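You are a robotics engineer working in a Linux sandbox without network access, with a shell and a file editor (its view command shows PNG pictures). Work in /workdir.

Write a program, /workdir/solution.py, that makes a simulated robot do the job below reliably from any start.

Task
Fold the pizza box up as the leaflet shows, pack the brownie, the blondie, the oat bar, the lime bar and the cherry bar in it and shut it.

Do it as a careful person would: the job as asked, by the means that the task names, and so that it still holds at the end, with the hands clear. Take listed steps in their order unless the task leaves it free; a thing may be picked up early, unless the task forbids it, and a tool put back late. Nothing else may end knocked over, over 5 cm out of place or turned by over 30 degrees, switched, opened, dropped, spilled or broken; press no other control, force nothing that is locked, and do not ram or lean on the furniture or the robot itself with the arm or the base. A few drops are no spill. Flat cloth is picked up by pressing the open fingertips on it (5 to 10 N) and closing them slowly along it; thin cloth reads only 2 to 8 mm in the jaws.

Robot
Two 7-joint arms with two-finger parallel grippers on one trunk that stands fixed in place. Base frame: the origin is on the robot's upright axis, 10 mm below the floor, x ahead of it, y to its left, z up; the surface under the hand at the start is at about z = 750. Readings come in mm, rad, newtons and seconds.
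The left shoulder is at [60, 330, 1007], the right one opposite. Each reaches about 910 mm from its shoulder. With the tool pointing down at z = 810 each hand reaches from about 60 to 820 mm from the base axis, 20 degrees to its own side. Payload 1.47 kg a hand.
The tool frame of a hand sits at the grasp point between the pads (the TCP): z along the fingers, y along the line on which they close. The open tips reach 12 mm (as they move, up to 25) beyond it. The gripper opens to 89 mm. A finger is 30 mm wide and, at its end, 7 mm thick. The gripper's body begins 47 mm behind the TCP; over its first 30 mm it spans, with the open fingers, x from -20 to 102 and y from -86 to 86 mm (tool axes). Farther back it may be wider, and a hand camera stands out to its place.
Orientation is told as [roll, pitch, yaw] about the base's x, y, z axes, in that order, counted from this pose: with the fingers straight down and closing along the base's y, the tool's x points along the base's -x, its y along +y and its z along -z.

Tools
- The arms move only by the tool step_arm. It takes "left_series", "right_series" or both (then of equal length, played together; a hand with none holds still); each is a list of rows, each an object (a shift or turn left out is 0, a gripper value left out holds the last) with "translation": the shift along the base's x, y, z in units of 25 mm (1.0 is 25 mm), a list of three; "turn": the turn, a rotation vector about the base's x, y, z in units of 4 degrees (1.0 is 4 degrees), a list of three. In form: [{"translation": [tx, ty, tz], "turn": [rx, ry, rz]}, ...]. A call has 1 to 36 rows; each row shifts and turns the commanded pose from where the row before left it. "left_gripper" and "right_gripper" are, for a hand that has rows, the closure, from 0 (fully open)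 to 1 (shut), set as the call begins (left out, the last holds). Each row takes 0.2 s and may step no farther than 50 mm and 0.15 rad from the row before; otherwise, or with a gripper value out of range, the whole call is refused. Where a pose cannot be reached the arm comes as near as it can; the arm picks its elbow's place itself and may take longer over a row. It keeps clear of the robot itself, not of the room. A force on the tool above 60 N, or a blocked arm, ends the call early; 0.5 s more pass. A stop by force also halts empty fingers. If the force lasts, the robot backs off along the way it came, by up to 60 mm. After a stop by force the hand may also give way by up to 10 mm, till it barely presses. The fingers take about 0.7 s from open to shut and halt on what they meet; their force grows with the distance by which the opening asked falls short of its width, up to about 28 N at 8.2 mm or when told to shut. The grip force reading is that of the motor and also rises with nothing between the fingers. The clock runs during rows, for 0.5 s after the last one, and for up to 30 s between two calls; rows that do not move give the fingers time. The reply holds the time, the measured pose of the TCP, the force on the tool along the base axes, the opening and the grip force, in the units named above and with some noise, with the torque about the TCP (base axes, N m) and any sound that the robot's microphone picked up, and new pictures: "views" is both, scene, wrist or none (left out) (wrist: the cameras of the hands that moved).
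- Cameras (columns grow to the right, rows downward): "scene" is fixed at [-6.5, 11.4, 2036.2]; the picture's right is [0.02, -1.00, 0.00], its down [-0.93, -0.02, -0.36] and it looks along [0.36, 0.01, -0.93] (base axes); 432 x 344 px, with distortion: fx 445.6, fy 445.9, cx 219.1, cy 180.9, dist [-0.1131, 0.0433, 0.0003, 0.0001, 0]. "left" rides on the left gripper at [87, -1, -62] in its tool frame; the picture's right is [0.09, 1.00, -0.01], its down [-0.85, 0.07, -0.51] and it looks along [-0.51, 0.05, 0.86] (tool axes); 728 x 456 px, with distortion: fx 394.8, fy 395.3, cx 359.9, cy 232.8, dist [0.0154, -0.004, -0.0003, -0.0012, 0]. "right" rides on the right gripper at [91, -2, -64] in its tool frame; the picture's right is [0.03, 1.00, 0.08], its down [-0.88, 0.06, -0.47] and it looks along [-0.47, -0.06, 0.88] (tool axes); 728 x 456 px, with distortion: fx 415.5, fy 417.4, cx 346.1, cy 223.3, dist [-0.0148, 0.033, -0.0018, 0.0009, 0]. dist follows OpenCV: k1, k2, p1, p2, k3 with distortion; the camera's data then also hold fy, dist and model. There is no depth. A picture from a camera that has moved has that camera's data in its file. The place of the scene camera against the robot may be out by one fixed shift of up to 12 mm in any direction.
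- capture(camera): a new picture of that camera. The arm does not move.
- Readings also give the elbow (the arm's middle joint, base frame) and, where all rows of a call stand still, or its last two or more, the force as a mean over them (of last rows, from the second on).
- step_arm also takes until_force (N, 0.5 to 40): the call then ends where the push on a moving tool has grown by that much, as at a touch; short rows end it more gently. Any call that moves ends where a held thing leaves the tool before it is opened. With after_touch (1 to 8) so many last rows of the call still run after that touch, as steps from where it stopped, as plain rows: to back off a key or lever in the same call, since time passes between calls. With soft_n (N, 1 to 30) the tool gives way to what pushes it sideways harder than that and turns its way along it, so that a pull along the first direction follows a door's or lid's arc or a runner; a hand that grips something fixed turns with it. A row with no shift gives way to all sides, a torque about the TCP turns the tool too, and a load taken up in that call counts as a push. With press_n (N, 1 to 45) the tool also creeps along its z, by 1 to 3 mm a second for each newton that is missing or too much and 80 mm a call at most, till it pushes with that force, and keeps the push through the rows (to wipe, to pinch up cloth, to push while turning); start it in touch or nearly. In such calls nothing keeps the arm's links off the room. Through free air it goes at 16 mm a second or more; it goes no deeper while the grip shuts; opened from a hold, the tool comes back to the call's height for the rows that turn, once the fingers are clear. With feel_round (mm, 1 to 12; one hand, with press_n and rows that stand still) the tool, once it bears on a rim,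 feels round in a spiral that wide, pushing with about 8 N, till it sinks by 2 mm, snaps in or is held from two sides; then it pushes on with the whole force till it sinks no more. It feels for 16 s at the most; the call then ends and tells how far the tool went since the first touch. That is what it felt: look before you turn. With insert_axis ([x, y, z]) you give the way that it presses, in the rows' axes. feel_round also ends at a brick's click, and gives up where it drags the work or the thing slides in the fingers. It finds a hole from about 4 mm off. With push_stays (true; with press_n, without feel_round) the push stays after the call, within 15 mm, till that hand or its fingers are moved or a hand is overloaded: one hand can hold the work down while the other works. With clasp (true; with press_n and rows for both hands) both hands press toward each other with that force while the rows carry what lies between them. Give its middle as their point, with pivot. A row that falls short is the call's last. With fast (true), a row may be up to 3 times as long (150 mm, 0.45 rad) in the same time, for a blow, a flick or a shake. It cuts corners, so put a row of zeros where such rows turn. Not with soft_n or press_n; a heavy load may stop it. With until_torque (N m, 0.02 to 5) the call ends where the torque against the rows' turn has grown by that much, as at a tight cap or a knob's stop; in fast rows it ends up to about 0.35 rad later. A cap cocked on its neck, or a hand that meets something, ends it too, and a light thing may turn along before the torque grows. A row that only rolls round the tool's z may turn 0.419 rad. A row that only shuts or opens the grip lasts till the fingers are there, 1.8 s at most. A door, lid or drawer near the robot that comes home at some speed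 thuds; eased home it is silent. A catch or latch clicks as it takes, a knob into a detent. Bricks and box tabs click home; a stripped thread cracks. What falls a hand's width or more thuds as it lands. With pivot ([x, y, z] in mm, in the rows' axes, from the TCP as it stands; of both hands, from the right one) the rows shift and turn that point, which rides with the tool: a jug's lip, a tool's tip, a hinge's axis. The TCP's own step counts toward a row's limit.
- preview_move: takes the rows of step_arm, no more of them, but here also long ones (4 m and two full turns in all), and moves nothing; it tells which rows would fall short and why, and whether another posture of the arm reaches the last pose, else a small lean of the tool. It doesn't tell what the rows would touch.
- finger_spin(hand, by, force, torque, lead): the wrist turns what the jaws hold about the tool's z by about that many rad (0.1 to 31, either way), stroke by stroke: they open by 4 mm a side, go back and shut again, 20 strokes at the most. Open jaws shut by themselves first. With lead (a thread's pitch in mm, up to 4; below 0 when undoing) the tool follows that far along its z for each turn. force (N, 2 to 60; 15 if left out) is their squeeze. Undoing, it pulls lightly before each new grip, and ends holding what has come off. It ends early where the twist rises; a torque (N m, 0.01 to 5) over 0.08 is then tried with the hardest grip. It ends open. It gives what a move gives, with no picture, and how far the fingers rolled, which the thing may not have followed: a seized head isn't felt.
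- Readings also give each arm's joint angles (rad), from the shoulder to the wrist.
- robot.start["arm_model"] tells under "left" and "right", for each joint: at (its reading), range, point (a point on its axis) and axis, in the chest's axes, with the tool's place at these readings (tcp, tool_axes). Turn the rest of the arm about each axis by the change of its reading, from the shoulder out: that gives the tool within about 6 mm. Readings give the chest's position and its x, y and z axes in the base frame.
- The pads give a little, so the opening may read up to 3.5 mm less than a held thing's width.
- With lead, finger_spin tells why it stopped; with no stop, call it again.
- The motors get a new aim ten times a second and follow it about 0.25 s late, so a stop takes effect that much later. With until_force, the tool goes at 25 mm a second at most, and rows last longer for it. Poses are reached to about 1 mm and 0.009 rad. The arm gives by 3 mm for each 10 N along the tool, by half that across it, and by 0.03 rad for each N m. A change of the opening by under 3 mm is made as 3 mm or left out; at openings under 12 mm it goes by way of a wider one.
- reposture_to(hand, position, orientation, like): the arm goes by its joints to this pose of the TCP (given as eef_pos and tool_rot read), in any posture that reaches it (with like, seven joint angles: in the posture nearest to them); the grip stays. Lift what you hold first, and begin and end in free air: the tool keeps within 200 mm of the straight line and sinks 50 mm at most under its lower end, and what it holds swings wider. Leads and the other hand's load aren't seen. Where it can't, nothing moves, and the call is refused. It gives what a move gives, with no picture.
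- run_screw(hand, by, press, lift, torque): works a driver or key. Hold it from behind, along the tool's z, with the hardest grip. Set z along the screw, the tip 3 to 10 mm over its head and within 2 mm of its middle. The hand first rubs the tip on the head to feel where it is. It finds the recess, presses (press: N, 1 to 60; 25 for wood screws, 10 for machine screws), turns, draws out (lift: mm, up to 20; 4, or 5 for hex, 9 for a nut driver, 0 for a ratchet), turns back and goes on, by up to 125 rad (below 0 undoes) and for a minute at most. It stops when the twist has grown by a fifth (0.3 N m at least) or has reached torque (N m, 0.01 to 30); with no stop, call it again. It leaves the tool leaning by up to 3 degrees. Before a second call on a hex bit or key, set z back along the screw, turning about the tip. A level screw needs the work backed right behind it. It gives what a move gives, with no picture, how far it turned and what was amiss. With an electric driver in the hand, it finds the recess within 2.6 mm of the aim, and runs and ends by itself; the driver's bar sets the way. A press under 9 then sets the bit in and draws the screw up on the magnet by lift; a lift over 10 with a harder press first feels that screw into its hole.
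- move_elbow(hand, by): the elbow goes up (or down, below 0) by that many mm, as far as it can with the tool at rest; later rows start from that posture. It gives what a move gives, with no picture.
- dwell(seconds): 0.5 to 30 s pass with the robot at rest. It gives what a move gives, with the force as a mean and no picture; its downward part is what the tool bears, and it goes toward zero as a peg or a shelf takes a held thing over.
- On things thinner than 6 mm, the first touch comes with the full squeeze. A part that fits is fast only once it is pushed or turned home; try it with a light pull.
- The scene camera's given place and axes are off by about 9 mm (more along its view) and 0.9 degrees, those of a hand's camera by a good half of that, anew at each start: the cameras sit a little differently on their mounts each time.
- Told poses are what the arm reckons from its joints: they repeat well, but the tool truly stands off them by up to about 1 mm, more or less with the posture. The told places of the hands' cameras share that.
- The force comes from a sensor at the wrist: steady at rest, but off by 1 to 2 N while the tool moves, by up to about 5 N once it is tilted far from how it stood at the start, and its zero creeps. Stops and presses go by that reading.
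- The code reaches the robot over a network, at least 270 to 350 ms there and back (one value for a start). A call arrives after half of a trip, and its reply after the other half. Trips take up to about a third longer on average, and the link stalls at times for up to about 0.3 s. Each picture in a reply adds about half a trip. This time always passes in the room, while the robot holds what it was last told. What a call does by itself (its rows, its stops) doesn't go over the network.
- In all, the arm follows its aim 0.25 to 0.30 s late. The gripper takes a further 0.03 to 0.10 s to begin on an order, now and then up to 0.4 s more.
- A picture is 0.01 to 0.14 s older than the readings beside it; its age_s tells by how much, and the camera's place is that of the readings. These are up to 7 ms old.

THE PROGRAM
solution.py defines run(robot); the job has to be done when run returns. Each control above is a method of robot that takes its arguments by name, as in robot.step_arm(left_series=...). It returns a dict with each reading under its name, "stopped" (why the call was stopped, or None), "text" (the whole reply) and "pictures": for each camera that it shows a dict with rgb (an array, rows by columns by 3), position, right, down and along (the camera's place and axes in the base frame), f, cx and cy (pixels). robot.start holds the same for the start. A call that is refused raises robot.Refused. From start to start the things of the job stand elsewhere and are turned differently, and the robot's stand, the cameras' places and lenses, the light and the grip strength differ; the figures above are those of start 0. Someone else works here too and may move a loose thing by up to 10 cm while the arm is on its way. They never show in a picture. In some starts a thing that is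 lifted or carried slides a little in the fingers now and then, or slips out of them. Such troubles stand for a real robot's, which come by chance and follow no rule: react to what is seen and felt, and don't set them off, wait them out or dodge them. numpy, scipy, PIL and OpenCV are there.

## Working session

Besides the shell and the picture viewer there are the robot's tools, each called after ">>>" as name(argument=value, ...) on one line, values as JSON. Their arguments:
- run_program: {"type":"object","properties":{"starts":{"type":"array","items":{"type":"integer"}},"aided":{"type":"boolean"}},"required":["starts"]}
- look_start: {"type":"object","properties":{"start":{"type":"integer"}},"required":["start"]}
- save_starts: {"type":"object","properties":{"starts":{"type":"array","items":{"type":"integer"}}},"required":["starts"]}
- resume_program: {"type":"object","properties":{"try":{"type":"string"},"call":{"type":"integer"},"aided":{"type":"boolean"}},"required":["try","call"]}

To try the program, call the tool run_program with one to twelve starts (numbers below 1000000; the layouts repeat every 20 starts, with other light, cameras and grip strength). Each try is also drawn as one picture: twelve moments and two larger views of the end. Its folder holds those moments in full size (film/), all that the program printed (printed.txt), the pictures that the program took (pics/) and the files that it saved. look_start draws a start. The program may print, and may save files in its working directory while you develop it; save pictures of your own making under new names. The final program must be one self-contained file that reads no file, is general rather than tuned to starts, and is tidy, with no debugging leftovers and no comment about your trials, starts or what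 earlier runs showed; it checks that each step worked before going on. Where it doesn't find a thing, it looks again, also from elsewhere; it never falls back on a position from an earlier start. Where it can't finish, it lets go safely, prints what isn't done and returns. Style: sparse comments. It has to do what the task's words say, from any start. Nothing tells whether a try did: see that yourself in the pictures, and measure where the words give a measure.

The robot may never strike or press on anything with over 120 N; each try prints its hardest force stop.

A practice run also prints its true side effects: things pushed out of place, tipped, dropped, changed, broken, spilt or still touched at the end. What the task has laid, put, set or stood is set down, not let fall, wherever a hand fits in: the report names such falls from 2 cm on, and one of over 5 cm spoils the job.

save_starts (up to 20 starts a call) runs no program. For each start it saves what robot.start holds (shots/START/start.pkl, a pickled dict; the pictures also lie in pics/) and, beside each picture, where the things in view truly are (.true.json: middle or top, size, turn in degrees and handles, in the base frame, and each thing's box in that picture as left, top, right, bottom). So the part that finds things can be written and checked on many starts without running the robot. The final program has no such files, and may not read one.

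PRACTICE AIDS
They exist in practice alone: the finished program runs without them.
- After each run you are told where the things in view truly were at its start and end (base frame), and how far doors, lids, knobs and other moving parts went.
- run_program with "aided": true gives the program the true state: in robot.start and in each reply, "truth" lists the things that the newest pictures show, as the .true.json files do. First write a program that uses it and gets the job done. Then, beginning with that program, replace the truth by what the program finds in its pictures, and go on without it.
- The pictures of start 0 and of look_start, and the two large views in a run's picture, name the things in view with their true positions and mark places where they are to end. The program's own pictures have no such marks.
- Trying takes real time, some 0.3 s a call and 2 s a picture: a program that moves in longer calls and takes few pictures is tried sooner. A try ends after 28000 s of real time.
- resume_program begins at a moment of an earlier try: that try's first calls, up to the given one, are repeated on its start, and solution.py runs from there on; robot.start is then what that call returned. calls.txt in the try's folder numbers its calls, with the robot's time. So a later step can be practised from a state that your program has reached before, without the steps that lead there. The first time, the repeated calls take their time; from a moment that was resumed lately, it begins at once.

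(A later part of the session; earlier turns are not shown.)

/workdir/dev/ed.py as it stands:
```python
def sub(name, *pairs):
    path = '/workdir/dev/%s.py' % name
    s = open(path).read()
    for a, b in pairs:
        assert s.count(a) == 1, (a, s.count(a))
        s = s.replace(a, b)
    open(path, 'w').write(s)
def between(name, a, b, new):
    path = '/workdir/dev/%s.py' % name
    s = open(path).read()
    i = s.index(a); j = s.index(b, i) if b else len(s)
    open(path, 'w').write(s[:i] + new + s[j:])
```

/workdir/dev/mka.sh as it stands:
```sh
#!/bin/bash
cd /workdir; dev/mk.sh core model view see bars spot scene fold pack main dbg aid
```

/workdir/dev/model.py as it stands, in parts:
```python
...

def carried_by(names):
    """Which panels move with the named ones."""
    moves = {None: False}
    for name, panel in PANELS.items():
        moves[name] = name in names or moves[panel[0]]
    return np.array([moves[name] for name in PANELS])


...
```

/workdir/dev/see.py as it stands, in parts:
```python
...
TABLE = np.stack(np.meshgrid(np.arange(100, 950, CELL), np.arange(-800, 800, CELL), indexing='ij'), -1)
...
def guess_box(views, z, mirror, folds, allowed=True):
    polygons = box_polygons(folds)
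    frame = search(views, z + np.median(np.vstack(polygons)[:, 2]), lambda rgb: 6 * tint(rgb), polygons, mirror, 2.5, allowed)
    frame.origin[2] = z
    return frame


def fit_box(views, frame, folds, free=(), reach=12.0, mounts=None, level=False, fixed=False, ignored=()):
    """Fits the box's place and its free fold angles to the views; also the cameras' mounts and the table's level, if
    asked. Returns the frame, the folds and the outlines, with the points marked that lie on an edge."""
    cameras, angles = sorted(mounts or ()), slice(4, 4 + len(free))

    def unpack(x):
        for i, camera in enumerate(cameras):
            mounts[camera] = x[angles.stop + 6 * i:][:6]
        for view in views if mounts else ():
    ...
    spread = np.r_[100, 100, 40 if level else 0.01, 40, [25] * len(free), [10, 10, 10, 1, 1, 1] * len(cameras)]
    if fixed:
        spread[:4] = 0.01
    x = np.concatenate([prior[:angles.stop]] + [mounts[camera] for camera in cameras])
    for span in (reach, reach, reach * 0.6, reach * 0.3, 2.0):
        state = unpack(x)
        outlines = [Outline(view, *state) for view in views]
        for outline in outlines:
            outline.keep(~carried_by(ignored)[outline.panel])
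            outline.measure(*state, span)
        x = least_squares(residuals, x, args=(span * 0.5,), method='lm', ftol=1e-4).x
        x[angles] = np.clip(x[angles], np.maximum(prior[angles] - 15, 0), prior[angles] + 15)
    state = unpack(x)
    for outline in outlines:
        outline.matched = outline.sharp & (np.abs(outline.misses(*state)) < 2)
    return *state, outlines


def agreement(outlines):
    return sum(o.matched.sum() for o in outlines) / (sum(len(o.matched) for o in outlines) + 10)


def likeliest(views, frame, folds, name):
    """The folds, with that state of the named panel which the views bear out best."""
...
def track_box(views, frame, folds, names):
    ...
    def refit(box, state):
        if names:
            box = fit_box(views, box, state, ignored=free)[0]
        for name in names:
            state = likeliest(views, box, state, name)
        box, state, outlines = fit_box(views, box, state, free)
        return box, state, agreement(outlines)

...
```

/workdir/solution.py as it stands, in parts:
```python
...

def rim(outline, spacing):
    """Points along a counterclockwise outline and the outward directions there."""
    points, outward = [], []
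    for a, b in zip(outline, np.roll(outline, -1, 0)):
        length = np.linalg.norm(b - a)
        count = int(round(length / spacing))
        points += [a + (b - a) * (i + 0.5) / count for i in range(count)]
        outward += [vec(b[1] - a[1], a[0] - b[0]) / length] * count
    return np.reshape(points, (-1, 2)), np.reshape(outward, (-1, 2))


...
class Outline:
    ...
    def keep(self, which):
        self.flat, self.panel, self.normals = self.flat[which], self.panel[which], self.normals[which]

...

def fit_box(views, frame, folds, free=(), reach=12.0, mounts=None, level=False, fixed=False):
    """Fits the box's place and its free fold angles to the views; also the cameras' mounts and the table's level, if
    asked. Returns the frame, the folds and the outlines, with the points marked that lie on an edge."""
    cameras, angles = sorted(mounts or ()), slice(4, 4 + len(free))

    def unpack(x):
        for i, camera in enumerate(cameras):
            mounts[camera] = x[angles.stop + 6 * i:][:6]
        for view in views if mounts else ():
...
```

```bash
cd /workdir && cat dev/pack.py dev/dbg.py dev/aid.py dev/mk.sh dev/ed.py
```

```text
BARS = 5
SLOTS = [(-31, 5), (31, 5), (-31, -47), (31, -47), (0, 58), *product((-35, -31, 0, 31, 35), range(-50, 55, 4))]
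CARRY = 70
WATCH = {'left': vec(550, 350, 1100, 0, 0, 255), 'right': vec(520, -420, 1100, 0, 0, -255)}


def hand_points(opening):
    """Corners of the fingers, the gripper's body and its camera, in tool axes."""
    tip, half = tip_reach(opening), opening / 2
    parts = [(x, half + out, tip - back) for x in (-15, 0, 15) for out, back in ((0, 0), (7, 0), (9, 15), (16, 22), (22, 40))]
    parts += [(x, half + 42, -47) for x in (-20, 20)] + [(x, 25, z) for x, z in ((102, -47), (120, -80), (-45, -110))]
    return np.array([(x, s * y, z) for x, y, z in parts for s in (-1, 1)])


class Grasp:
    """A hold on two sides of a bar; the hand may lean about its closing line, away from its camera."""

    def __init__(self, hand, bar, yaw, lean):
        self.hand, self.bar, self.yaw, self.lean = hand, bar, yaw, lean
        self.opening = bar.size[0] + 14

    def pose(self, place, yaw):
        """The pose that holds the bar level with its foot at place."""
        return Frame(*place, yaw).pose((-4 * sind(self.lean), 0, 4 + 15 * sind(self.lean)), lean=(self.lean, 0),
                                       opening=self.bar.size[0])

    def above(self, height):
        return self.pose(self.bar.place + (0, 0, height), self.yaw)


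class Job(Folding):
    def __init__(self, robot):
        super().__init__(robot)
        self.contents, self.slipped = [], False

    @property
    def packed(self):
        return [Block(*self.box.world(place), self.box.yaw + yaw, size) for place, yaw, size in self.contents]

    def count_in(self, bar):
        self.contents.append((self.box.local(bar.place), bar.frame.yaw - self.box.yaw, bar.size))

    def bar_at(self, views, spot):
        """The bar near this spot, on the box's floor, the slab or the table."""
        def fit(foot):
            return fit_bar(views, vec(*spot[:2], self.box.origin[2] + foot))

        if inside_tray(self.box, lifted(spot[:2], 0)) > 0:
            return fit(CARD)
        high, low = fit(SLAB_HEIGHT), fit(0)
        in_line = abs(self.slab.frame.local(high.place)[0]) < 42
        return high if high.quality - low.quality > (-0.2 if in_line else 0.1) else low

    def bars_at(self, views, allowed, height):
        bars, missing = [], BARS - len(self.packed)
        for spot in bar_spots(views, self.box.origin[2] + height, allowed, missing + 3):
            bar = self.bar_at(views, spot)
            if bar.quality > 0.5 and all(other.distance(bar.place) > 10 for other in bars + self.packed):
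                bars.append(bar)
        return sorted(bars, key=lambda bar: -bar.quality)[:missing]

    def loose_bars(self, attempt):
        """The bars that lie outside the box and, if some are missing there, those that have slipped into it."""
        x, aside = ((430, 210), (500, 130), (460, 320))[attempt % 3]
        self.arms.park({hand: vec(x, aside * s, 1070, 9, 0, 0) for hand, s in SIGN.items()}, FULL_OPEN)
        views, cells = self.locate(), lifted(TABLE, 0)
        for view in views:
            view.tray = self.box
        near = (self.slab.distance(TABLE) < 170) & (self.leaflet.local(cells)[..., 0] < -10)
        bars = self.bars_at(views, near & ~covered(self.box, self.folds, 10), SLAB_HEIGHT)
        if len(bars) + len(self.packed) == BARS or not self.slipped:
            return bars, []
        vacant = np.all([inside_tray(self.box, cells) > 15] + [bar.distance(TABLE) > 15 for bar in self.packed], 0)
        return bars, self.bars_at(views, vacant, CARD)[:1]

    def clearance(self, grasp, bars):
        pose = grasp.above(0)
        points = pose[:3] + hand_points(grasp.opening) @ axes_of(pose).T
        x, y, z = self.box.local(points).T
        rim_height = 53 + np.maximum(0, y - FLOOR_Y) * self.lid_height() / 260
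        gaps = [0.5 * z - self.leaflet.local(points)[:, 0] - 8,
                np.max([np.abs(x) - 90, np.abs(y - 110) - 205, z - rim_height, inside_tray(self.box, points)], 0) - 3]
        gaps += [np.maximum(bar.distance(points), 3 * (points[:, 2] - bar.place[2] - bar.size[2]))
                 for bar in bars if bar is not grasp.bar]
        return np.min(gaps)

    def choose_grasp(self, wanted, bars):
        a, options = self.arms, [(-np.inf, 0, None)]
        for bar, (hand, s), quarter, lean in product(wanted, SIGN.items(), range(4), (0, 10, 18, 26, 34)):
            azimuth = a.azimuth(hand, bar.place)
            twist = (s * (bar.frame.yaw + 90 * quarter - azimuth)) % 360
            grasp = Grasp(hand, bar, azimuth + s * twist, lean)
            pose = grasp.above(0)
            stretch = np.linalg.norm(pose[:2] - 260 * axes_of(pose)[:2, 2] - a.shoulder(hand))
            gap = self.clearance(grasp, bars)
            if 25 < twist < 325 and stretch < 695 and gap > -3:
                options.append((min(gap, 10) - lean / 8 - stretch / 100 - abs(twist - 180) / 300, len(options), grasp))
        return max(options)[2]

    def free_slot(self, bars):
        taken = vec(*product((-23, 0, 23), repeat=2), *product((-34, 34), (-15, 0, 15)))

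        def room(slot):
            return min([2] + [bar.distance(self.box.world(lifted(taken + slot, 0))).min() for bar in bars])

        slot = max(SLOTS, key=room)
        if room(slot) < -2:
            raise Failure('no place is free in the box')
        return slot

    def squeeze(self, grasp):
        """Shuts the fingers in small steps till they hold the bar lightly; a soft bar gets three touches at most."""
        a, touches = self.arms, 0
        for opening in grasp.bar.size[0] + np.arange(3.2, -7, -1.3):
            force = a.grip(grasp.hand, opening)
            if force > 0.25:
                force = np.median([force, a.grip(grasp.hand, opening), a.grip(grasp.hand, opening)])
            self.note('grip %.1f:%.1f' % (opening - grasp.bar.size[0], force))
            touches += force > 0.45
            if force > 1.7 or touches == 3:
                return
            a.grip(grasp.hand, opening + 3.1)
        raise Failure('the fingers found no bar')

    def holds(self, hand):
        return self.arms.last[hand + '_grasp_force'] > 0.45

    def pick(self, grasp):
        a, hand, F = self.arms, grasp.hand, self.box
        other = HANDS[hand == 'left']
        midway = F.world((*np.clip(F.local(grasp.bar.place)[:2], -150, (110, 150)), 230))
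        a.both({other: WATCH[other], hand: grasp.pose(midway, grasp.yaw)}, openings={other: 0, hand: grasp.opening})
        a.move(hand, grasp.above(150), grasp.above(60))
        bar = self.bar_at(self.look(tray=F), grasp.bar.place)
        self.note('hover', bar=bar)
        if bar.quality < 0.5 or np.linalg.norm((bar.place - grasp.bar.place)[:2]) > 12:
            raise Failure('the bar is no longer where it was seen')
        grasp.yaw += wrap(bar.frame.yaw - grasp.yaw, 90)
        grasp.bar = bar
        a.move(hand, grasp.above(28))
        a.settle(hand)
        a.move(hand, grasp.above(0), until_force=4)
        self.squeeze(grasp)

    def set_down(self, grasp, place, yaw):
        a, hand = self.arms, grasp.hand
        a.move(hand, grasp.pose(place + (0, 0, 62), yaw), grasp.pose(place + (0, 0, 33), yaw), step=12)
        a.settle(hand)
        a.move(hand, grasp.pose(place, yaw), touch=True, until_force=6)
        self.note('set')
        if a.measured(hand)[2] - grasp.pose(place, yaw)[2] > 8 or not self.holds(hand):
            raise Failure('the bar was not set down')
        a.grip(hand, a.opening(hand) + 8)
        a.move(hand, grasp.pose(place + (0, 0, 37), yaw), step=10)
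        a.move(hand, grasp.pose(place + (0, 0, 127), yaw))

    def carry_in(self, grasp, x, y):
        a, hand, F = self.arms, grasp.hand, self.box
        off_lid = grasp.lean > 5 and y > 10
        yaw = (270 if off_lid else 90) if hand == self.rear else (-90 if off_lid else -270)
        start = F.local(grasp.bar.place)
        a.move(hand, grasp.above(CARRY - start[2]), grasp.pose(F.world((min(start[0], 170), 0, CARRY)), grasp.yaw), step=20)
        turns = np.linspace(grasp.yaw, F.yaw + F.mirror * yaw, 6)
        a.move(hand, *[grasp.pose(F.world((x, min(y, 10), CARRY)), t) for t in turns],
               grasp.pose(F.world((x, y, CARRY)), turns[-1]), step=20)
        with suppress(Failure):
            self.locate()
        if np.linalg.norm(self.box.origin - F.origin) < 6:
            self.box = F
        place = self.box.world((x, y, CARD))
        self.set_down(grasp, place, self.box.yaw + F.mirror * yaw)
        return Block(*place, self.box.yaw, grasp.bar.size)

    def pack_bar(self, attempt):
        a = self.arms
        outside, strays = self.loose_bars(attempt)
        bars = outside + strays + self.packed
        grasp = self.choose_grasp(strays or outside, bars)
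        if not grasp:
            if not strays:
                raise Failure('no bar can be reached' if outside else 'no more bars are to be seen')
            return self.count_in(strays[0])
        slot = self.free_slot([bar for bar in bars if bar is not grasp.bar])
        self.pick(grasp)
        try:
            bar = self.carry_in(grasp, *slot)
        except Failure:
            self.slipped = True
            if self.holds(grasp.hand):
                self.lift(grasp.hand)
                a.move(grasp.hand, grasp.above(80), step=20)
                self.set_down(grasp, grasp.bar.place, grasp.yaw)
            raise
        seen = fit_bar(self.look(tray=self.box), bar.place)
        self.note('packed', bar=seen)
        if seen.quality < 0.25 or np.linalg.norm(seen.place - bar.place) > 8:
            self.slipped = True
            raise Failure('the bar is not to be seen in its place')
        self.count_in(bar)
        self.lift(grasp.hand, z=230)


np.set_printoptions(precision=1, suppress=True, linewidth=200)
PIV = {'back wall': (0, 91.5), 'front wall': (0, -91.5), 'left side': (-86.5, 0), 'right side': (86.5, 0)}
PIV2 = {'lid': (0, 139.7), 'lid flap': (0, 313), 'left lid wing': (-81.7, 226.5), 'right lid wing': (81.7, 226.5)}
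SHORT = {'left side': 'Ls', 'right side': 'Rs', 'left front ear': 'Lfe', 'right front ear': 'Rfe', 'left back ear': 'Lbe', 'right back ear': 'Rbe', 'front wall': 'fw', 'wall top': 'wt',
         'inner wall': 'iw', 'back wall': 'bw', 'lid': 'lid', 'left lid wing': 'Lw', 'right lid wing': 'Rw', 'lid flap': 'fl'}

def truth(robot, cams=('scene',)):
    T = {}
    for c in cams:
        for t in robot.capture(camera=c).get('truth') or []: T[t['name']] = t
    return T

def angles(T):
    return ' '.join('%s=%.1f' % (s, T['pizza box ' + n]['now']) for n, s in SHORT.items() if 'pizza box ' + n in T and abs(T['pizza box ' + n]['now']) > .7)

def true_frame(T, z=None):
    A = []; B = []
    if 'pizza box' in T: A.append((0, 0)); B.append(T['pizza box']['centre'][:2])
    piv = dict(PIV)
    if abs(T.get('pizza box back wall', {}).get('now', 9)) < 2 and abs(T.get('pizza box lid', {}).get('now', 9)) < 2: piv.update(PIV2)
    for n, q in piv.items():
        if 'pizza box ' + n in T: A.append(q); B.append(T['pizza box ' + n]['pivot'][:2])
    if len(A) < 2: return None
    A = np.array(A, float); B = np.array(B, float)
    a = (A - A.mean(0)) @ [1, 1j]; b = (B - B.mean(0)) @ [1, 1j]
    w = np.angle((b * a.conj()).sum())
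    c = B.mean(0) @ [1, 1j] - np.exp(1j * w) * (A.mean(0) @ [1, 1j])
    w = np.degrees(w)
    return Frame(c.real, c.imag, T['pizza box']['foot_top_z'][0] if z is None else z, wrap(w, 180), 1 if abs(w) < 90 else -1)

def preview(a, hand, *poses):
    rows = []; here = a.aim[hand]
    for pose in poses:
        n = int(abs(pose[5] - here[5]) // 90 + 1)
        for p in [here + (pose - here) * i / n for i in range(1, n + 1)]:
            rows.append({'translation': ((p[:3] - here[:3]) / 25).tolist(), 'turn': (Rotation.from_matrix(axes_of(p) @ axes_of(here).T).as_rotvec(degrees=True) / 4).tolist()}); here = p
    return a.robot.preview_move(**{hand + '_series': rows})


import pickle, traceback
REC = []
say = print
LOG = open('log.txt', 'w')
def print(*a, **k): say(*a, **k, file=LOG, flush=True)
def squash(r):
    r = {k: v for k, v in r.items() if k not in ('text', 'arm_model')}
    r['pictures'] = {c: dict(p, rgb=cv2.imencode('.png', p['rgb'])[1]) for c, p in r['pictures'].items()}
    return r

HEARD = []
class Spy:
    def __init__(self, robot): self.r = robot
    def __getattr__(self, k):
        f = getattr(self.r, k)
        if k not in ('step_arm', 'dwell', 'reposture_to'): return f
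        def g(**kw):
            r = f(**kw); HEARD.extend(l for l in r['text'].split('\n') if 'heard' in l)
            if r['left_elbow'][1] > 368: HEARD.append('ELBOW %d' % r['left_elbow'][1])
            return r
        return g

class Dev(Job):
    def __init__(self, robot): super().__init__(Spy(robot))
    cheat = False; stage = ''; T = {}; quiet = ()
    def look(self, cameras=None, tray=None):
        rs = [(c, {**self.arms.last, **self.robot.capture(camera=c)}) for c in cameras or self.cameras]
        self.T = {t['name']: t for c, r in rs for t in r.get('truth') or []}
        REC.append(dict(stage=self.stage, shots=[(c, squash(r)) for c, r in rs], T=self.T, mounts=dict(self.mounts), folds=dict(self.folds),
                        box=self.box and (*self.box.origin, self.box.yaw, self.box.mirror), state=self.state(), time=self.arms.last['time_s']))
        return [View(c, r, self.mounts[c], tray) for c, r in rs]
    def state(self):
        f = lambda F: F and (*F.origin, F.yaw, F.mirror)
        b = lambda B: B and (*B.place, B.frame.yaw, tuple(B.size))
        return dict(goal=f(self.goal), leaflet=f(self.leaflet), slab=b(self.slab), packed=[b(x) for x in self.packed], cameras=self.cameras, springy=self.springy)
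    def locate(self, *free, **kw):
        before, folds = self.box, dict(self.folds)
        try: out = super().locate(*free, **kw)
        except Failure: print('  L%d lost %.2f' % (len(REC) - 1, self.match)); raise
        finally: REC[-1]['free'] = free
        G = true_frame(self.T, self.box.origin[2])
        print('  L%d t=%.0f ok %.2f' % (len(REC) - 1, self.arms.last['time_s'], self.match), 'moved %.1f' % apart(before, self.box),
              G and 'err %s %.1f' % (G.local(self.box.origin)[:2], self.box.yaw - G.yaw), self.changes(), *['%s:%.0f' % (''.join(w[0] for w in n.split()), self.folds[n]) for n in free + ('lid',) * ('back' in free) + ('back',) * ('lid' in free)])
        self.seen = dict(self.folds)
        if self.cheat:
            self.folds = folds
            if G and apart(G, self.box) > 3: self.box = G
        return out
    def truly(self, *names):
        print('  seen', {n: round(self.seen[n], 1) for n in names})
        return [self.told[dict(back='bw', lid='lid')[n]] for n in names]
    told = {}
    def changes(self):
        now = {s: self.T['pizza box ' + n]['now'] for n, s in SHORT.items() if 'pizza box ' + n in self.T}
        new = {s: v for s, v in now.items() if abs(v - self.told.get(s, 0)) > 1.5}
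        self.told = {**self.told, **new}
        return ' '.join('%s=%.0f' % kv for kv in new.items())
    def note(self, tag, look=False, bar=None):
        a, F = self.arms, self.box
        if look: self.look()
        elif bar is None and not tag.startswith('grip') and 'truth' in self.robot.start: self.T = truth(self.robot, [self.front if tag in ('pried', 'raised', 'over', 'low', 'home', 'latched', 'half', 'in', 'gape 6', 'away') else self.rear])
        if bar is not None:
            T = [t for n, t in self.T.items() if not n.startswith('pizza')]
            t = min(T, key=lambda t: np.linalg.norm(bar.place[:2] - t['centre'][:2])) if T else None
            print(' ', tag, F.local(bar.place), 'q %.2f' % bar.quality, t and (t['name'], bar.place[:2] - t['centre'][:2], round(wrap(bar.frame.yaw - t['yaw'], 90)), bar.size[::2] - t['size'][::2]))
        elif tag.startswith('grip'): print('  ', tag, end='')
        else: print(' ', tag, *['%s F%s' % (F.local(a.tip(h)), np.int32(np.round(a.force(h) @ F.axes))) for h in (self.front, self.rear) if F.local(a.tip(h))[2] < 85 or np.linalg.norm(a.force(h)) > 2.5], self.changes(), HEARD[:] or ''); HEARD.clear()

def dev_run(job, first=0, last=99, tries=None):
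    for title, step in STEPS[first:last + 1]:
        for attempt in range(tries or ATTEMPTS):
            job.stage = step; print(step, attempt or '')
            try:
                if attempt: job.recover(attempt)
                job.make_room()
                getattr(job, step)(attempt)
                if step == 'survey' and job.T:
                    G = true_frame(job.T); print('  err', G.local(job.box.origin), job.cameras, 'slab', job.slab.place, job.slab.size, round(job.slab.quality, 2), 'goal', job.goal.origin, job.goal.yaw, 'leaflet', job.leaflet.origin[0], job.leaflet.yaw)
                break
            except Exception as e:
                say('FAILED', step, attempt, repr(e)[:110]); print('FAILED', repr(e)[:150], [(f.name, f.lineno) for f in traceback.extract_tb(e.__traceback__)][1:-2], [l[:400] for l in job.arms.last['text'].split('\n') if 'reach' in l]); job.note('failed', True)
                if not isinstance(e, (Failure, job.robot.Refused)): attempt = 99; break
        else: attempt = 99
        if attempt == 99: say('GAVE UP'); job.withdraw(); break
    else: say('DONE')
    pickle.dump(REC, open('rec.pkl', 'wb'))


def restore(robot, r):
    j = Dev(robot); a = j.arms; s = r['state']
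    a.aim = {h: a.aim[h] - a.give(h, a.force(h)) for h in HANDS}
    j.mounts = {c: vec(*m) for c, m in r['mounts'].items()}; j.folds = dict(r['folds']); j.box = Frame(*r['box'])
    j.front, j.rear = HANDS[::-j.box.mirror]; a.level = j.box.origin[2]
    j.springy = s.get('springy', ())
    j.goal, j.leaflet, j.slab, j.cameras = Frame(*s.get('goal', r['box'])), Frame(*s['leaflet']), Block(*s['slab']), s['cameras']
    for b in s['packed']: j.count_in(Block(*b))
    return j

#!/bin/bash
# usage: mk.sh files... <<< run body
cd /workdir; (for f in "$@"; do cat dev/$f.py; done; echo; echo; cat) > solution.py; python3 -m py_compile solution.py
def sub(name, *pairs):
    path = '/workdir/dev/%s.py' % name
    s = open(path).read()
    for a, b in pairs:
        assert s.count(a) == 1, (a, s.count(a))
        s = s.replace(a, b)
    open(path, 'w').write(s)
def between(name, a, b, new):
    path = '/workdir/dev/%s.py' % name
    s = open(path).read()
    i = s.index(a); j = s.index(b, i) if b else len(s)
    open(path, 'w').write(s[:i] + new + s[j:])
```

```bash
cd /workdir && sed -n 1,270p dev/fold.py
```

```text
SIDES = (('near', -1), ('far', 1))
CREASED, UPRIGHT = 8, 80
ROLL_X = -50


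def both_of(part):
    return [f'{at} {part}' for at, _ in SIDES]


def on_lid(back, fold, along, depth):
    """y and z of a point so far along the lid and inward from it, at these angles of the back wall and the lid."""
    c, s = cosd(back + fold), sind(back + fold)
    return vec(FLOOR_Y, CARD / 2) + (LID_Y - FLOOR_Y) * vec(cosd(back), sind(back)) + along * vec(c, s) + depth * vec(-s, c)


class Finger:
    """Poses for a shut hand that works with its fingers' narrow side, on a line out from a hinge of the box."""

    def __init__(self, job, hand, hinge, out, yaw, length=0.0, aside=(0, 0)):
        self.job, self.hand, self.length, self.yaw = job, hand, length, yaw
        self.hinge, self.out, self.aside = vec(*hinge), vec(*out), vec(*aside)

    def at(self, distance, z, lean=0.0, push=(0, 0)):
        """The tip's inner edge so far out from the hinge; push is the force inward and downward."""
        box = self.job.box
        pose = box.pose((*(self.hinge + self.out * distance), z), self.yaw, self.out * lean + self.aside, -15 * self.out)
        give = self.give(push)
        return pose - give * 34 / max(34, np.linalg.norm(give[:3]))

    def give(self, push):
        return self.job.arms.give(self.hand, self.job.box.axes @ vec(*self.out * push[0], push[1]))

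    def beside(self, z):
        return self.at(self.length + 5, z)

    def on_edge(self, angle, force, down=0.0, lean=2.0):
        """Presses the panel's cut edge toward the hinge, so that friction carries it up to this angle."""
        c, s, lift = cosd(angle), sind(angle), 5 * min(1, angle / 9)
        return self.at(self.length * c + 1.5 * s, 1.5 + self.length * s - 1.5 * c, -min(2 + angle, lean),
                       (force * c + lift * s, force * s - lift * c + down))

    def on_face(self, angle, down=0.0):
        """Pushes the raised panel from outside."""
        c, s, radius = cosd(angle), sind(angle), self.length - 9.5
        if angle >= 90:
            return self.at(radius * c, 1.5 + radius * s, min((angle - 90) / 5, 8), (0, down))
        below, lean, push = (np.interp(angle, (12, 30, 50, 80), v) for v in ((8, 9, 12, 12), (2, 8, 6, 0), (15, 11, 5, 4)))
        return self.at(self.length * c + 1.5 * s, np.clip(self.length * s - below, 1.8, radius), lean, (push, 0))

    def sweep(self, start, end):
        return [self.on_face(t) for t in (12, 20, 30, 40, 50, 60, *range(75, 180, 15)) if start <= t <= end]

    def push(self):
        """The force with which the hand pushes inward and downward."""
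        force = self.job.arms.force(self.hand) @ self.job.box.axes
        return vec(force[:2] @ self.out, force[2])


class Folding(Scene):
    def across(self, x, y, length=0.0):
        return Finger(self, self.front, (-x, y), (-1, 0), 0, length), Finger(self, self.rear, (x, y), (1, 0), 180, length)

    def from_front(self, y, length=0.0, x=0.0):
        return Finger(self, self.front, (x, y), (0, -1), -270, length)

    def from_rear(self, y, length=0.0, x=0.0):
        return Finger(self, self.rear, (x, y), (0, 1), 270, length)

    def together(self, fingers, poses, **options):
        paths = {finger.hand: poses(finger) for finger in fingers}
        return self.arms.both(*[dict(zip(paths, station)) for station in zip(*paths.values())], **options)

    def hover(self, fingers, *names, z=90):
        self.approach(lambda: {finger.hand: finger.beside(z) for finger in fingers}, *names)

    def inspect(self, *names):
        return self.approach(lambda: self.stations((0, -110, 130, -270), (0, 130, 130, 270)), *names)

    def lower(self, *fingers):
        """Brings the fingertips down beside the panels' edges."""
        self.together(fingers, lambda finger: [finger.beside(70), finger.beside(42)], step=20)
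        self.together(fingers, lambda finger: [finger.beside(7)], until_force=6)
        self.arms.settle(*[finger.hand for finger in fingers])

    def press(self, finger, force, lean=10):
        z = CARD + 30 * sind(lean)
        self.arms.move(finger.hand, finger.at(0, 90, lean), finger.at(0, 60, lean))
        self.arms.move(finger.hand, finger.at(0, z + 7, lean), step=12)
        self.arms.move(finger.hand, finger.at(0, z, lean, (0, 0.7 * force)), step=5)
        self.arms.bear(finger.hand, force)
        self.pin(finger.hand)

    def pin(self, hand):
        self.anchor = hand, self.box.local(self.arms.tip(hand))

    def follow(self):
        """Shifts the box's frame by as much as the finger that holds it down has been pushed aside."""
        hand, spot = self.anchor
        self.box.origin[:2] += (self.arms.tip(hand) - self.box.world(spot))[:2]

    def pry(self, panels, angle, force, holder=None):
        """Lifts flat panels by their edges and eases them back to where they rest, high enough for a finger to get under."""
        def station(t, share, down=0):
            poses = {panel.hand: panel.on_edge(t, share * force, down, lean) - share * sag[panel.hand] for panel in panels}
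            return {**poses, holder.hand: rest - holder.give((share * force / 2, 0))} if holder else poses

        a, sag = self.arms, dict.fromkeys(HANDS, 0)
        self.together(panels, lambda panel: [panel.at(panel.length + 4, -1, -2), panel.on_edge(0, 0, 3), panel.on_edge(0, 5, 3)], step=4)
        rest, top, lean = (a.aim[holder.hand], 0.9, 2) if holder else (None, 27 / force, 7)
        a.both(station(0, 1, 3), step=4)
        sag = {h: (a.measured(h) - a.aim[h] - a.give(h, a.force(h))) * (0, 0, 1, 0, 0, 0) for h in HANDS}
        self.note('loaded %s' % vec(sag[self.front][2], sag[self.rear][2]))
        a.both(*[station(t, np.interp(t, (12, 30), (1, top))) for t in [*np.linspace(0, angle, 17), angle, angle]],
               *[station(k * angle, top * np.interp(k, (0.45, 0.8), (0.45, 1))) for k in np.linspace(1, 0.45, 8)],
               station(0.42 * angle, 0), step=10)
        self.note('pry')
        self.together(panels, lambda panel: [panel.beside(8)], step=4)
        if holder:
            self.follow()

    def crease(self, part, x, y, length, angle):
        """Squeezes two flat panels up against each other. One that is creased already is stood up to back the other."""
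        names, pair = both_of(part), self.across(x, y, length)
        self.hover(pair, *names)
        creased = [panel for panel, name in zip(pair, names) if self.folds[name] > CREASED]
        if len(creased) == 2:
            return
        self.lower(*pair)
        for panel in creased:
            self.together(pair, lambda finger: [finger.at(length + 2, 0.5, -1)], step=3)
            self.arms.move(panel.hand, *panel.sweep(12, 90), step=3)
            panel.length = 2
        self.pry(pair, angle, min(46, *(32 / np.linalg.norm(panel.give((1, 0))[:3]) for panel in pair)))
        self.lift(*HANDS)
        self.hover(pair, *names)
        self.expect(names, CREASED)

    def fold_over(self, panel, holder, most, force):
        """Folds a raised panel far over and lets the crease set, since it springs back nearly half way."""
        a = self.arms
        a.both({holder.hand: holder.at(0, 120, 10), panel.hand: panel.at(panel.length + 7, 120, 3)})
        self.press(holder, 46)
        self.lower(panel)
        a.move(panel.hand, panel.at(panel.length + 6, 1.8, 2), *panel.sweep(12, 30), step=2)
        a.move(panel.hand, *panel.sweep(40, most - 5), panel.on_face(most, force), step=8)
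        self.robot.dwell(seconds=3.5)
        self.note('flat')
        a.move(panel.hand, *panel.sweep(60, most - 5)[::-1], panel.at(30, 75), step=15)
        self.lift(*HANDS, z=120)

    def lift(self, *hands, z=90):
        a = self.arms
        here = {hand: a.measured(hand) for hand in hands}
        a.both(here, {hand: here[hand] + vec(0, 0, max(0, z - self.box.local(a.tip(hand))[2]), 0, 0, 0) for hand in hands})
        a.settle(*hands)

    def stations(self, front, rear):
        return {self.front: self.box.pose(front[:3], front[3]), self.rear: self.box.pose(rear[:3], rear[3])}

    def regroup(self, front, rear):
        self.arms.park(self.stations(front, rear), 0)

    def glide(self, hold):
        """Moves the hands, in the poses that hold gives, along with the box to its goal."""
        start, frames, path = self.box, [], []
        for k in np.linspace(0, 1, int(apart(start, self.goal) / 20) + 2):
            self.box = Frame(*(start.origin + k * (self.goal.origin - start.origin)),
                             start.yaw + k * (self.goal.yaw - start.yaw), start.mirror)
            frames.append(self.box)
            path.append(hold())
        if self.arms.both(*path, touch=True, until_force=14):
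            self.box = frames[np.argmin([np.linalg.norm(poses[self.front] - self.arms.aim[self.front]) for poses in path])]

    def slide_by_ends(self):
        ends = (Finger(self, self.front, (0, -192), (0, -1), -90), Finger(self, self.rear, (0, 351.5), (0, 1), 90))
        self.regroup((0, -90, 170, -90), (0, 250, 170, 90))
        self.hover(ends)
        self.lower(*ends)
        self.together(ends, lambda end: [end.at(4, 0.4, -2), end.at(0, 0.4, -2, (5, 0))], step=3)
        self.glide(lambda: {end.hand: end.at(0, 0.4, -2, (5, 0)) for end in ends})
        self.together(ends, lambda end: [end.at(4, 1), end.at(5, 30)], step=8)
        self.hover(ends)

    def slide_by_wall(self):
        def hold(z=25):
            return {self.front: self.box.pose((-SIDE_X, -20, z), -270)}

        a = self.arms
        self.approach(lambda: {**hold(130), self.rear: self.box.pose((40, 170, 170), 270)})
        a.both(hold(62), openings={self.front: 30})
        a.both(hold(), until_force=5)
        a.grip(self.front, 0)
        self.glide(hold)
        a.grip(self.front, 30)
        a.both(hold(130))
        a.grip(self.front, 0)
        self.locate()

    def make_room(self):
        """Slides the box to where there is room to fold it, whenever it lies elsewhere."""
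        for _ in range(3):
            if not self.goal or self.folds['back'] + self.folds['lid'] > 40 or apart(self.box, self.goal) < 14:
                return
            if self.front_is_flat():
                self.slide_by_ends()
            else:
                self.slide_by_wall()
        if apart(self.box, self.goal) > 40:
            raise Failure('the box does not follow the fingers')

    def front_is_flat(self):
        return self.folds['front'] + self.folds['inner'] < 12

    def crease_sides(self, attempt):
        self.springy = both_of('side')
        self.regroup((-120, -110, 150, 0), (120, 170, 150, 180))
        self.crease('side', SIDE_X, 0, WALL, 46)

    def fold_sides(self, attempt):
        names, sides = both_of('side'), self.across(SIDE_X, 0, WALL)
        self.crease_sides(attempt)
        for (at, _), side, holder in zip(SIDES, sides, self.across(35, 0)[::-1]):
            self.fold_over(side, holder, 163, 27)
            self.folds.update({f'{at} side': 93, f'{at} front ear': -43, f'{at} back ear': -43})
        self.regroup((-130, -120, 130, -180), (60, 200, 130, 270))
        self.locate(*names)
        self.expect(names, UPRIGHT)
        self.folds.update(dict.fromkeys(names, 93))

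    def turn_ear(self, hand, end, s):
        def pose(angle, z=9):
            normal = vec(s * cosd(angle), end * sind(angle))
            p = vec(s * SIDE_X, end * EAR_Y) + 40 * vec(-s * sind(angle), end * cosd(angle))
            return self.box.pose((*(p + 16.5 * normal), z), end * np.clip(90 + s * (angle - 90), 12, 225))

        a = self.arms
        a.move(hand, pose(-70, 75))
        a.move(hand, pose(-70, 20), step=14)
        a.move(hand, pose(-50, 16), *[pose(t) for t in range(-30, 166, 15)], *[pose(172)] * 9)
        self.note('ear flat')
        a.move(hand, *[pose(t) for t in range(165, 74, -15)], pose(70, 75))

    def fold_ears(self, attempt):
        self.regroup((-130, -120, 130, -180), (60, 200, 130, 270))
        self.locate()
        for hand, holder, end, part in ((self.front, self.from_rear(65), -1, 'front ear'),
                                        (self.rear, self.from_front(-65), 1, 'back ear')):
            self.lift(hand)
            self.arms.move(hand, self.box.pose((-100, 170 * end, 90), 225 * end))
            self.press(holder, 40)
            for at, s in SIDES:
                self.turn_ear(hand, end, s)
                self.folds[f'{at} {part}'] = 95
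        self.lift(self.front)
        self.regroup((0, -110, 130, -270), (0, 130, 130, 270))
        views, F = self.inspect()[:2], self.box
        for s, end in product((-1, 1), repeat=2):
            if contrast_across(views, F.world((45 * s, 86 * end, 45)), F.world((62 * s, 87 * end, 47)), 8 * F.axes[:, 1]) < 0.12:
                raise Failure('an ear is not folded in')

    def square_sides(self):
        for _, s in SIDES[::-1]:
            self.arms.move(self.front, *[self.box.pose((s * x, -60, z), -270, off=(-6 * s, 0)) for x, z in (
                (108, 75), (108, 34), (92, 34), (86, 34), (86, 34), (100, 34), (100, 75))], step=20)
        self.folds.update(dict.fromkeys(both_of('side'), 92))

    def crease_front(self, attempt):
        """Creases the front wall by swinging the inner wall up."""
```

```bash
cd /workdir && sed -n 271,520p dev/fold.py
```

```text
        a, hand, self.springy = self.arms, self.front, ['front']
        inner, wall, holder = self.from_front(TOP_Y, 53), self.from_front(-FLOOR_Y), self.from_rear(35)
        self.regroup((0, -110, 130, -270), (0, 130, 130, 270))
        if self.folds['front'] < 25:
            self.press(holder, 48)
            self.square_sides()
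            self.hover([inner], z=100)
            self.pin(holder.hand)
            if self.front_is_flat():
                self.lower(inner)
                self.pry([inner], 44, 21, holder)
            arc = [wall.at(92 * cosd(t), 87 * sind(t), min(4 + t, 15)) for t in (4, 10, 16, 22, *range(30, 101, 10))]
            a.move(hand, wall.at(107, 5, 8), step=10)
            a.move(hand, *arc, *arc[-1:] * 8, step=10)
            self.note('raised')
            a.move(hand, *arc[:3:-1], step=15)
            self.lift(*HANDS, z=130)
            self.folds.update(front=44, top=2, inner=18)
        self.inspect('front')
        self.expect(['front'], 25)

    def stand_front(self, wall):
        """Stands the front wall up with a finger below its top, and feels where it stops."""
        a = self.arms
        a.move(wall.hand, wall.at(90, 35, 20), wall.at(75, 20, 22), wall.at(45, 20, 22), step=12)
        a.move(wall.hand, *[wall.at(42 * cosd(t) + sind(t), 43 * sind(t), min(22, 50 - t / 2), (4, 0)) for t in range(40, 91, 10)],
               wall.at(1, 43, 5, (11, 0)), step=6)
        self.note('raised')
        self.box.origin += self.box.axes[:, 1] * (self.box.local(a.tip(wall.hand))[1] + 106.8)
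        self.pin(self.rear)
        a.move(wall.hand, wall.at(1, 43, 5, (4, 0)))
        self.follow()
        self.note('raised')

    def roll_inner_wall(self):
        """Bends the wall's top over, takes the inner wall down to the floor and holds its foot over the slots."""
        a, hand = self.arms, self.front
        outside, inside = (Finger(self, hand, (ROLL_X, 0), (0, s), -270) for s in (-1, 1))
        a.move(hand, outside.at(93, 63, 2), outside.at(88, 65, 0, (3, 2)), step=5)
        self.note('over')
        a.move(hand, outside.at(84, 64, 0, (9, 7)), outside.at(79.5, 61, 0, (7, 10)), outside.at(76, 56, 0, (3, 14)), step=2)
        self.note('over')
        a.move(hand, inside.at(-80, 55, 0, (-3, 8)), inside.at(-59, 54.5, 0, (0, 4)), inside.at(-65, 53, 0, (0, 5)), step=4)
        self.note('over')
        a.move(hand, *[inside.at(y, z, 0, (0, 6)) for y, z in ((-66, 45), (-68, 37))], step=3)
        self.note('over')
        if inside.push()[1] > 17:
            raise Failure('the inner wall sticks on the ears')
        a.move(hand, *[inside.at(y, z, 0, (0, 3)) for y, z in ((-69, 30), (-65, 20), (-62, 8))],
               inside.at(-58, 3, -2, (0, 3)), step=3)
        self.note('low')
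        a.move(hand, inside.at(-66, 3, -1, (6, 0)), inside.at(-69, 3.5, -1, (10, 0)), inside.at(-80, 4, -1), step=1.5)
        gaps = [np.inf]
        for _ in range(10):
            self.follow()
            gaps.append(self.box.local(a.tip(hand))[1] + 68.3)
            self.note('home')
            if gaps[-1] < 3 and gaps[-2] - gaps[-1] < 1:
                break
            a.move(hand, inside.at(gaps[-1] - 85, 4, -1, (min(42, inside.push()[0] + 5), 0)), step=1.5)
        self.pin(hand)
        a.move(hand, inside.at(gaps[-1] - 83.3, CARD, -1, (9, 35)), step=3)
        self.note('home')

    def lock_front(self, attempt):
        a = self.arms
        wall, holder = self.from_front(-FLOOR_Y, x=ROLL_X), self.from_rear(35, x=ROLL_X)
        top = Finger(self, self.rear, (56, -111), (0, 1), 270, aside=(10, 0))
        self.approach(lambda: {self.front: wall.at(90, 120), self.rear: holder.at(0, 120)}, 'front')
        if self.folds['front'] < 80:
            self.press(holder, 48)
            self.stand_front(wall)
            self.roll_inner_wall()
            self.lift(self.rear)
            self.follow()
        a.move(self.rear, top.at(130, 100, 18), top.at(0, 85, 18), step=20)
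        a.settle(self.rear)
        a.move(self.rear, top.at(0, 63, 18), top.at(0, 61, 18, (0, 35)), step=3)
        self.note('latched')
        a.bear(self.rear, 45)
        self.note('latched')
        off = np.r_[self.box.axes @ (0, 7, 4), 0, 0, 0]
        a.move(self.front, a.measured(self.front), *[a.measured(self.front) + off] * 4, step=5)
        self.note('latched')
        a.move(self.rear, top.at(0, 63, 18), top.at(0, 85, 18), top.at(130, 120, 18), step=12)
        a.move(self.front, a.aim[self.front] + 2 * off)
        self.lift(self.front, z=120)
        self.folds.update(front=90, top=90, inner=90)
        self.inspect('front')
        self.expect(['front'], 80)
        self.folds.update(front=90, top=90, inner=90)

    def lid_height(self):
        return on_lid(self.folds['back'], self.folds['lid'], 212, 0)[1]

    def lift_by_wing(self):
        """Lifts the lid by the end of a creased wing, so that a finger fits under it afterwards."""
        a, back = self.arms, Finger(self, self.rear, (108, FLOOR_Y), (0, 1), 270, 210, (4, 0))
        self.lower(back)
        a.move(self.rear, back.at(213, 1.5, 3), back.at(204, 2, 4), back.at(201, 6, 12), back.at(198, 11, 20),
               back.at(195, 17, 22), step=2)
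        arc = [back.at(195 * cosd(t), 180 * sind(t), 22) for t in (10, 20, 30, 42)]
        a.move(self.rear, *arc, *arc[-1:] * 7, step=10)
        self.note('wing up')
        a.move(self.rear, *arc[::-1], back.at(230, 25, 22), back.at(280, 70, 10), step=15)
        self.folds.update(back=8)

    def crease_wings(self, attempt):
        self.springy = ['back']
        self.regroup((-140, 40, 150, 0), (140, 280, 150, 180))
        self.crease('wing', WING_X, 240, 40, 42)

    def raise_back(self, attempt):
        """Stands the back wall up, which creases it, and lays the lid open again."""
        a, back, holder = self.arms, self.from_rear(FLOOR_Y, 280), self.from_front(-30, x=25)
        flat = not attempt or self.lid_height() < 25
        if flat and attempt:
            self.crease_wings(attempt)
        self.regroup((-100, 0, 130, -90), (110, 320, 130, 270))
        self.approach(lambda: self.stations((25, -50, 90, -270), (108, 322, 90, 270)))
        self.press(holder, 42, 6)
        if flat:
            self.lift_by_wing()
        self.hover([back], 'back', z=120)
        if self.lid_height() < 20:
            raise Failure('the lid lies too flat to get under it')
        arc = [back.at(250 * cosd(t), 238 * sind(t), 22) for t in (4, 8, 13, *range(20, 111, 10))]
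        a.move(self.rear, back.at(280, 50, 22))
        a.move(self.rear, back.at(275, 17, 22), *arc[:3], step=6)
        a.move(self.rear, *arc[3:], step=15)
        self.note('back')
        a.move(self.rear, *arc[:4:-1], back.at(280, 150, 10), step=25)
        a.move(self.rear, back.at(280, 250), back.at(140, 250))
        a.move(self.rear, *[back.at(215 * cosd(t) - 30, 7 + 215 * sind(t), 8) for t in (55, 45, 35, 25, 15, *[8] * 12)], step=20)
        self.note('lid down')
        a.move(self.rear, back.at(170, 130, 8), step=15)
        self.lift(self.front, z=110)
        self.folds.update(back=8)

    def fold_flap(self, attempt):
        """Presses the lid down so that the flap lands on a leaning finger, which then folds it over."""
        a, flap, holder = self.arms, self.from_rear(FLAP_Y, 39), self.from_front(208)
        self.approach(lambda: {self.rear: flap.at(55, 130), self.front: holder.at(10, 130, 10)}, 'back')
        a.move(self.rear, flap.at(60, 60, 22))
        a.move(self.rear, flap.at(50, 20, 22), flap.at(32, 13, 22), step=8)
        self.note('die')
        a.move(self.front, holder.at(5, 60, 10), holder.at(0, 20, 10), step=8)
        a.move(self.front, holder.at(0, 8.2, 10, (0, 34)), step=3)
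        a.bear(self.front, 44)
        self.note('stamped')
        a.move(self.rear, *flap.sweep(30, 90), flap.on_face(98), step=8)
        self.robot.dwell(seconds=2)
        self.note('flap')
        a.move(self.rear, *flap.sweep(50, 90)[::-1], flap.at(35, 75), step=15)
        self.lift(self.rear, z=140)
        self.lift(self.front, z=140)
        self.folds.update(flap=54)
        self.regroup((-140, 100, 140, 0), (140, 280, 140, 180))
        self.hover(self.across(WING_X, 240, 40), 'back', 'flap', z=120)
        self.expect(['flap'], 35)

    def fold_wings(self, attempt):
        names, wings = both_of('wing'), self.across(WING_X, 240, 40)
        if attempt:
            self.regroup((-140, 100, 140, 0), (140, 280, 140, 180))
            self.hover(wings, 'back', z=120)
        for name, wing, holder in zip(names, wings, self.across(32, 240)[::-1]):
            self.fold_over(wing, holder, 170, 10)
            self.folds[name] = 101
        self.regroup((-100, -20, 150, -90), (60, 200, 150, 240))
        self.inspect('back', *names)
        self.expect(names, UPRIGHT)
        self.folds.update(dict.fromkeys(names, 101))

    def swing_lid(self):
        """One hand swings the lid over and stands on its hinge, the other tucks the flap in, whose spring keeps it shut."""
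        a, lid, guide = self.arms, self.from_rear(0), self.from_front(0)

        def behind(back, fold, radius=156):
            lean = np.interp(back + fold, (90, 150), (22, 10))
            along = max(back + fold, 90 - lean)
            return lid.at(*(on_lid(back, fold, radius + 18, -1.5) - 18 * vec(cosd(along), sind(along))), lean)

        def on_top(gape, radius, lean, force):
            return lid.at(*on_lid(90, 90 - gape, radius, -1.5), lean, (2, force))

        self.regroup((-100, -60, 200, -90), (130, 240, 200, 200))
        self.regroup((0, -110, 150, -270), (0, 360, 150, 270))
        self.approach(lambda: {self.front: guide.at(84, 110, 20), self.rear: lid.at(350, 120)}, 'lid')
        a.move(self.front, guide.at(85, 60, 20), step=15)
        a.settle(self.front)
        a.move(self.front, guide.at(85, 54, 20, (0, 25)), step=4)
        a.move(self.rear, lid.at(350, 50, 22))
        a.move(self.rear, lid.at(335, 15, 22), lid.at(304, 15, 22), lid.at(298, 35, 22), step=6)
        self.note('under')
        a.move(self.rear, behind(22, 0), behind(30, 6), *[behind(b, 12) for b in (40, 50, 60, 70, 80, 89)], behind(90, 22),
               *[behind(90, t, 60 / sind(t)) for t in (25, 30, 40, 50)], step=15)
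        self.note('lid 50')
        a.both({self.front: guide.at(86, 55, 30, (0, 7)), self.rear: on_top(32, 65, 10, 2)}, step=4)
        a.move(self.rear, on_top(28, 40, 17, 4), on_top(26, 22, 23, 7), on_top(23, 22, 23, 15), step=4)
        self.note('ridge')
        a.both({self.front: guide.at(104, 58, 28), self.rear: on_top(20, 22, 20, 30)}, step=7)
        if abs(self.box.local(a.tip(self.rear))[2] - 53) > 6:
            raise Failure('the finger missed the hinge of the lid')
        a.bear(self.rear, 40)
        self.note('ridge')
        a.move(self.front, guide.at(122, 58, 12), guide.at(120, 66, -6), step=12)
        a.move(self.front, guide.at(104, 67, -6), guide.at(92, 57, -4, (3, 0)), step=4)
        self.note('half')
        a.move(self.front, guide.at(79, 55, 2, (4, 0)), step=4)
        self.note('in')
        shift = a.aim[self.rear] - on_top(20, 22, 20, 0)
        a.move(self.rear, *[on_top(t, 22, t, 0) + shift for t in (18, 15, 12, 9, 6)])
        self.note('gape 6')
        a.move(self.front, guide.at(100, 62, 2), guide.at(130, 90, 2), step=10)
        self.note('away')
        a.move(self.rear, *[on_top(t, 22, t, 0) + shift for t in (3, 0, -3, -6)])
        self.robot.dwell(seconds=4)
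        self.note('home')
        a.move(self.rear, on_top(-3, 22, -6, 10), on_top(0, 22, -6, 0), lid.at(70, 70), step=3)
        self.note('off')
        self.folds.update(back=88, lid=94)
        self.lift(self.rear, z=250)

    def shut_lid(self, attempt):
        a, self.springy = self.arms, ['lid']
        if min(self.folds['back'], self.folds['lid']) < 80:
            self.swing_lid()
        else:
            self.regroup((0, -110, 150, -270), (0, 200, 250, 270))
        a.move(self.front, *[self.box.pose((0, y, z), -270) for y, z in ((-130, 110), (-55, 110), (-55, 75))], step=20)
        touched = a.move(self.front, self.box.pose((0, -55, 38), -270), step=2, touch=True, until_force=4)
        height = self.box.local(a.tip(self.front))[2]
        self.note('pressed')
        self.lift(self.front, z=130)
        self.approach(lambda: self.stations((0, -150, 200, -270), (0, 200, 260, 270)), 'lid')
        self.expect(['back', 'lid'], 80)
        if not touched or height > WALL + 6:
            raise Failure('the lid is not flush with the walls')
```

```bash
cd /workdir && cat > /tmp/va.py <<'E'
def track_box(views, frame, folds, names):
    def refit(box, state):
        for _ in range(2 if names else 1):
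            for name in names:
                state = likeliest(views, box, state, name)
            box, state, outlines = fit_box(views, box, state, free)
        return box, state, agreement(outlines)

    free = sorted({*names, *(('back', 'lid') if {'back', 'lid'} & {*names} else ())})
    near = refit(frame, folds)
    if near[2] > 0.62:
        return near
    guess = guess_box(views, frame.origin[2], frame.mirror, folds, np.linalg.norm(TABLE - frame.origin[:2], axis=-1) < 170)
    far = refit(fit_box(views, guess, folds, reach=25)[0], folds)
    return far if far[2] > max(0.5, near[2] + 0.08) else near
E
time RUNS=105 python3 dev/t_track.py same /tmp/va.py 2>&1 | cut -c1-160
```

```text
212 pos err 50/90/98 [1.4 2.7 4.8] yaw 90 0.52 match 2/10/50 [52.1 63.2 77.3] time 1.57
105_start12 9 fold_sides 0.87 [ 0.6 -0.3] {'far side': (93, 21)}
105_start2 9 fold_sides 0.65 [ 0.6 -1. ] {'far side': (98, 18)}
105_start2 17 crease_wings 0.72 [ 1.4 -1.5] {'near wing': (95, 60)}
105_start2 22 fold_wings 0.61 [0.1 1.2] {'near wing': (114, 101)}
105_start2 42 pack_bar 0.77 [ 0.1 -0.3] {'lid': (22, 6)}
105_start2 45 pack_bar 0.66 [ 4.8 -0.8] {}
105_start21 9 fold_sides 0.75 [-0.6 -0.3] {'far side': (92, 13)}
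105_start21 27 fold_wings 0.70 [-0.8  1.1] {'near wing': (100, 19)}
105_start21 49 shut_lid 0.51 [-1.2 24.7] {'lid': (23, 54)}
105_start21 50 shut_lid 0.46 [-1.6 26.2] {'lid': (22, 54)}
105_start21 52 shut_lid 0.63 [-0.6 21.3] {'lid': (24, 54)}
105_start3 9 fold_sides 0.66 [1.6 2.3] {'far side': (95, 22)}
105_start3 19 raise_back 0.85 [2.1 4.8] {}
105_start3 20 fold_flap 0.37 [-0.6  1.3] {}
105_start3 24 fold_wings 0.75 [0.6 3.2] {'near wing': (106, 18), 'far wing': (106, 19)}
105_start3 31 pack_bar 0.69 [2.6 3.5] {}
105_start4 9 fold_sides 0.64 [-0.3  0.5] {'far side': (93, 21)}
105_start4 22 fold_wings 0.67 [-0.1  0.5] {'near wing': (100, 23), 'far wing': (104, 19)}
105_start7 9 fold_sides 0.64 [-0.  -0.1] {'far side': (94, 20)}
105_start7 24 fold_wings 0.65 [1.2 1.4] {'near wing': (100, 25), 'far wing': (101, 19)}
105_start7 25 fold_wings 0.66 [1.3 1.4] {'near wing': (100, 25), 'far wing': (101, 19)}
real	3m5.547s
user	5m30.477s
sys	0m0.730s
```

```bash
cd /workdir && python3 - <<'E'
import sys; sys.path.insert(0,'dev')
from ed import *
sub('see', ("""        if names:
            box = fit_box(views, box, state, ignored=free)[0]
        for name in names:
            state = likeliest(views, box, state, name)
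        box, state, outlines = fit_box(views, box, state, free)
""", """        for _ in range(2 if names else 1):
            for name in names:
                state = likeliest(views, box, state, name)
            box, state, outlines = fit_box(views, box, state, free)
"""), (", fixed=False, ignored=()):", ", fixed=False):"), ("            outline.keep(~carried_by(ignored)[outline.panel])\n", ""))
between('model', 'def carried_by', 'def rim(', '')
E
grep -n "keep(" dev/*.py | grep -v old_; echo 'def run(robot): dev_run(Dev(robot), tries=3)' | dev/mka.sh; wc -l solution.py
```

```text
dev/view.py:114:        self.keep(view.shows(points) & ~covered & ~glare & (np.abs(width) > 0.15 * view.scale(points)))
dev/view.py:116:    def keep(self, which):
1736 solution.py
```

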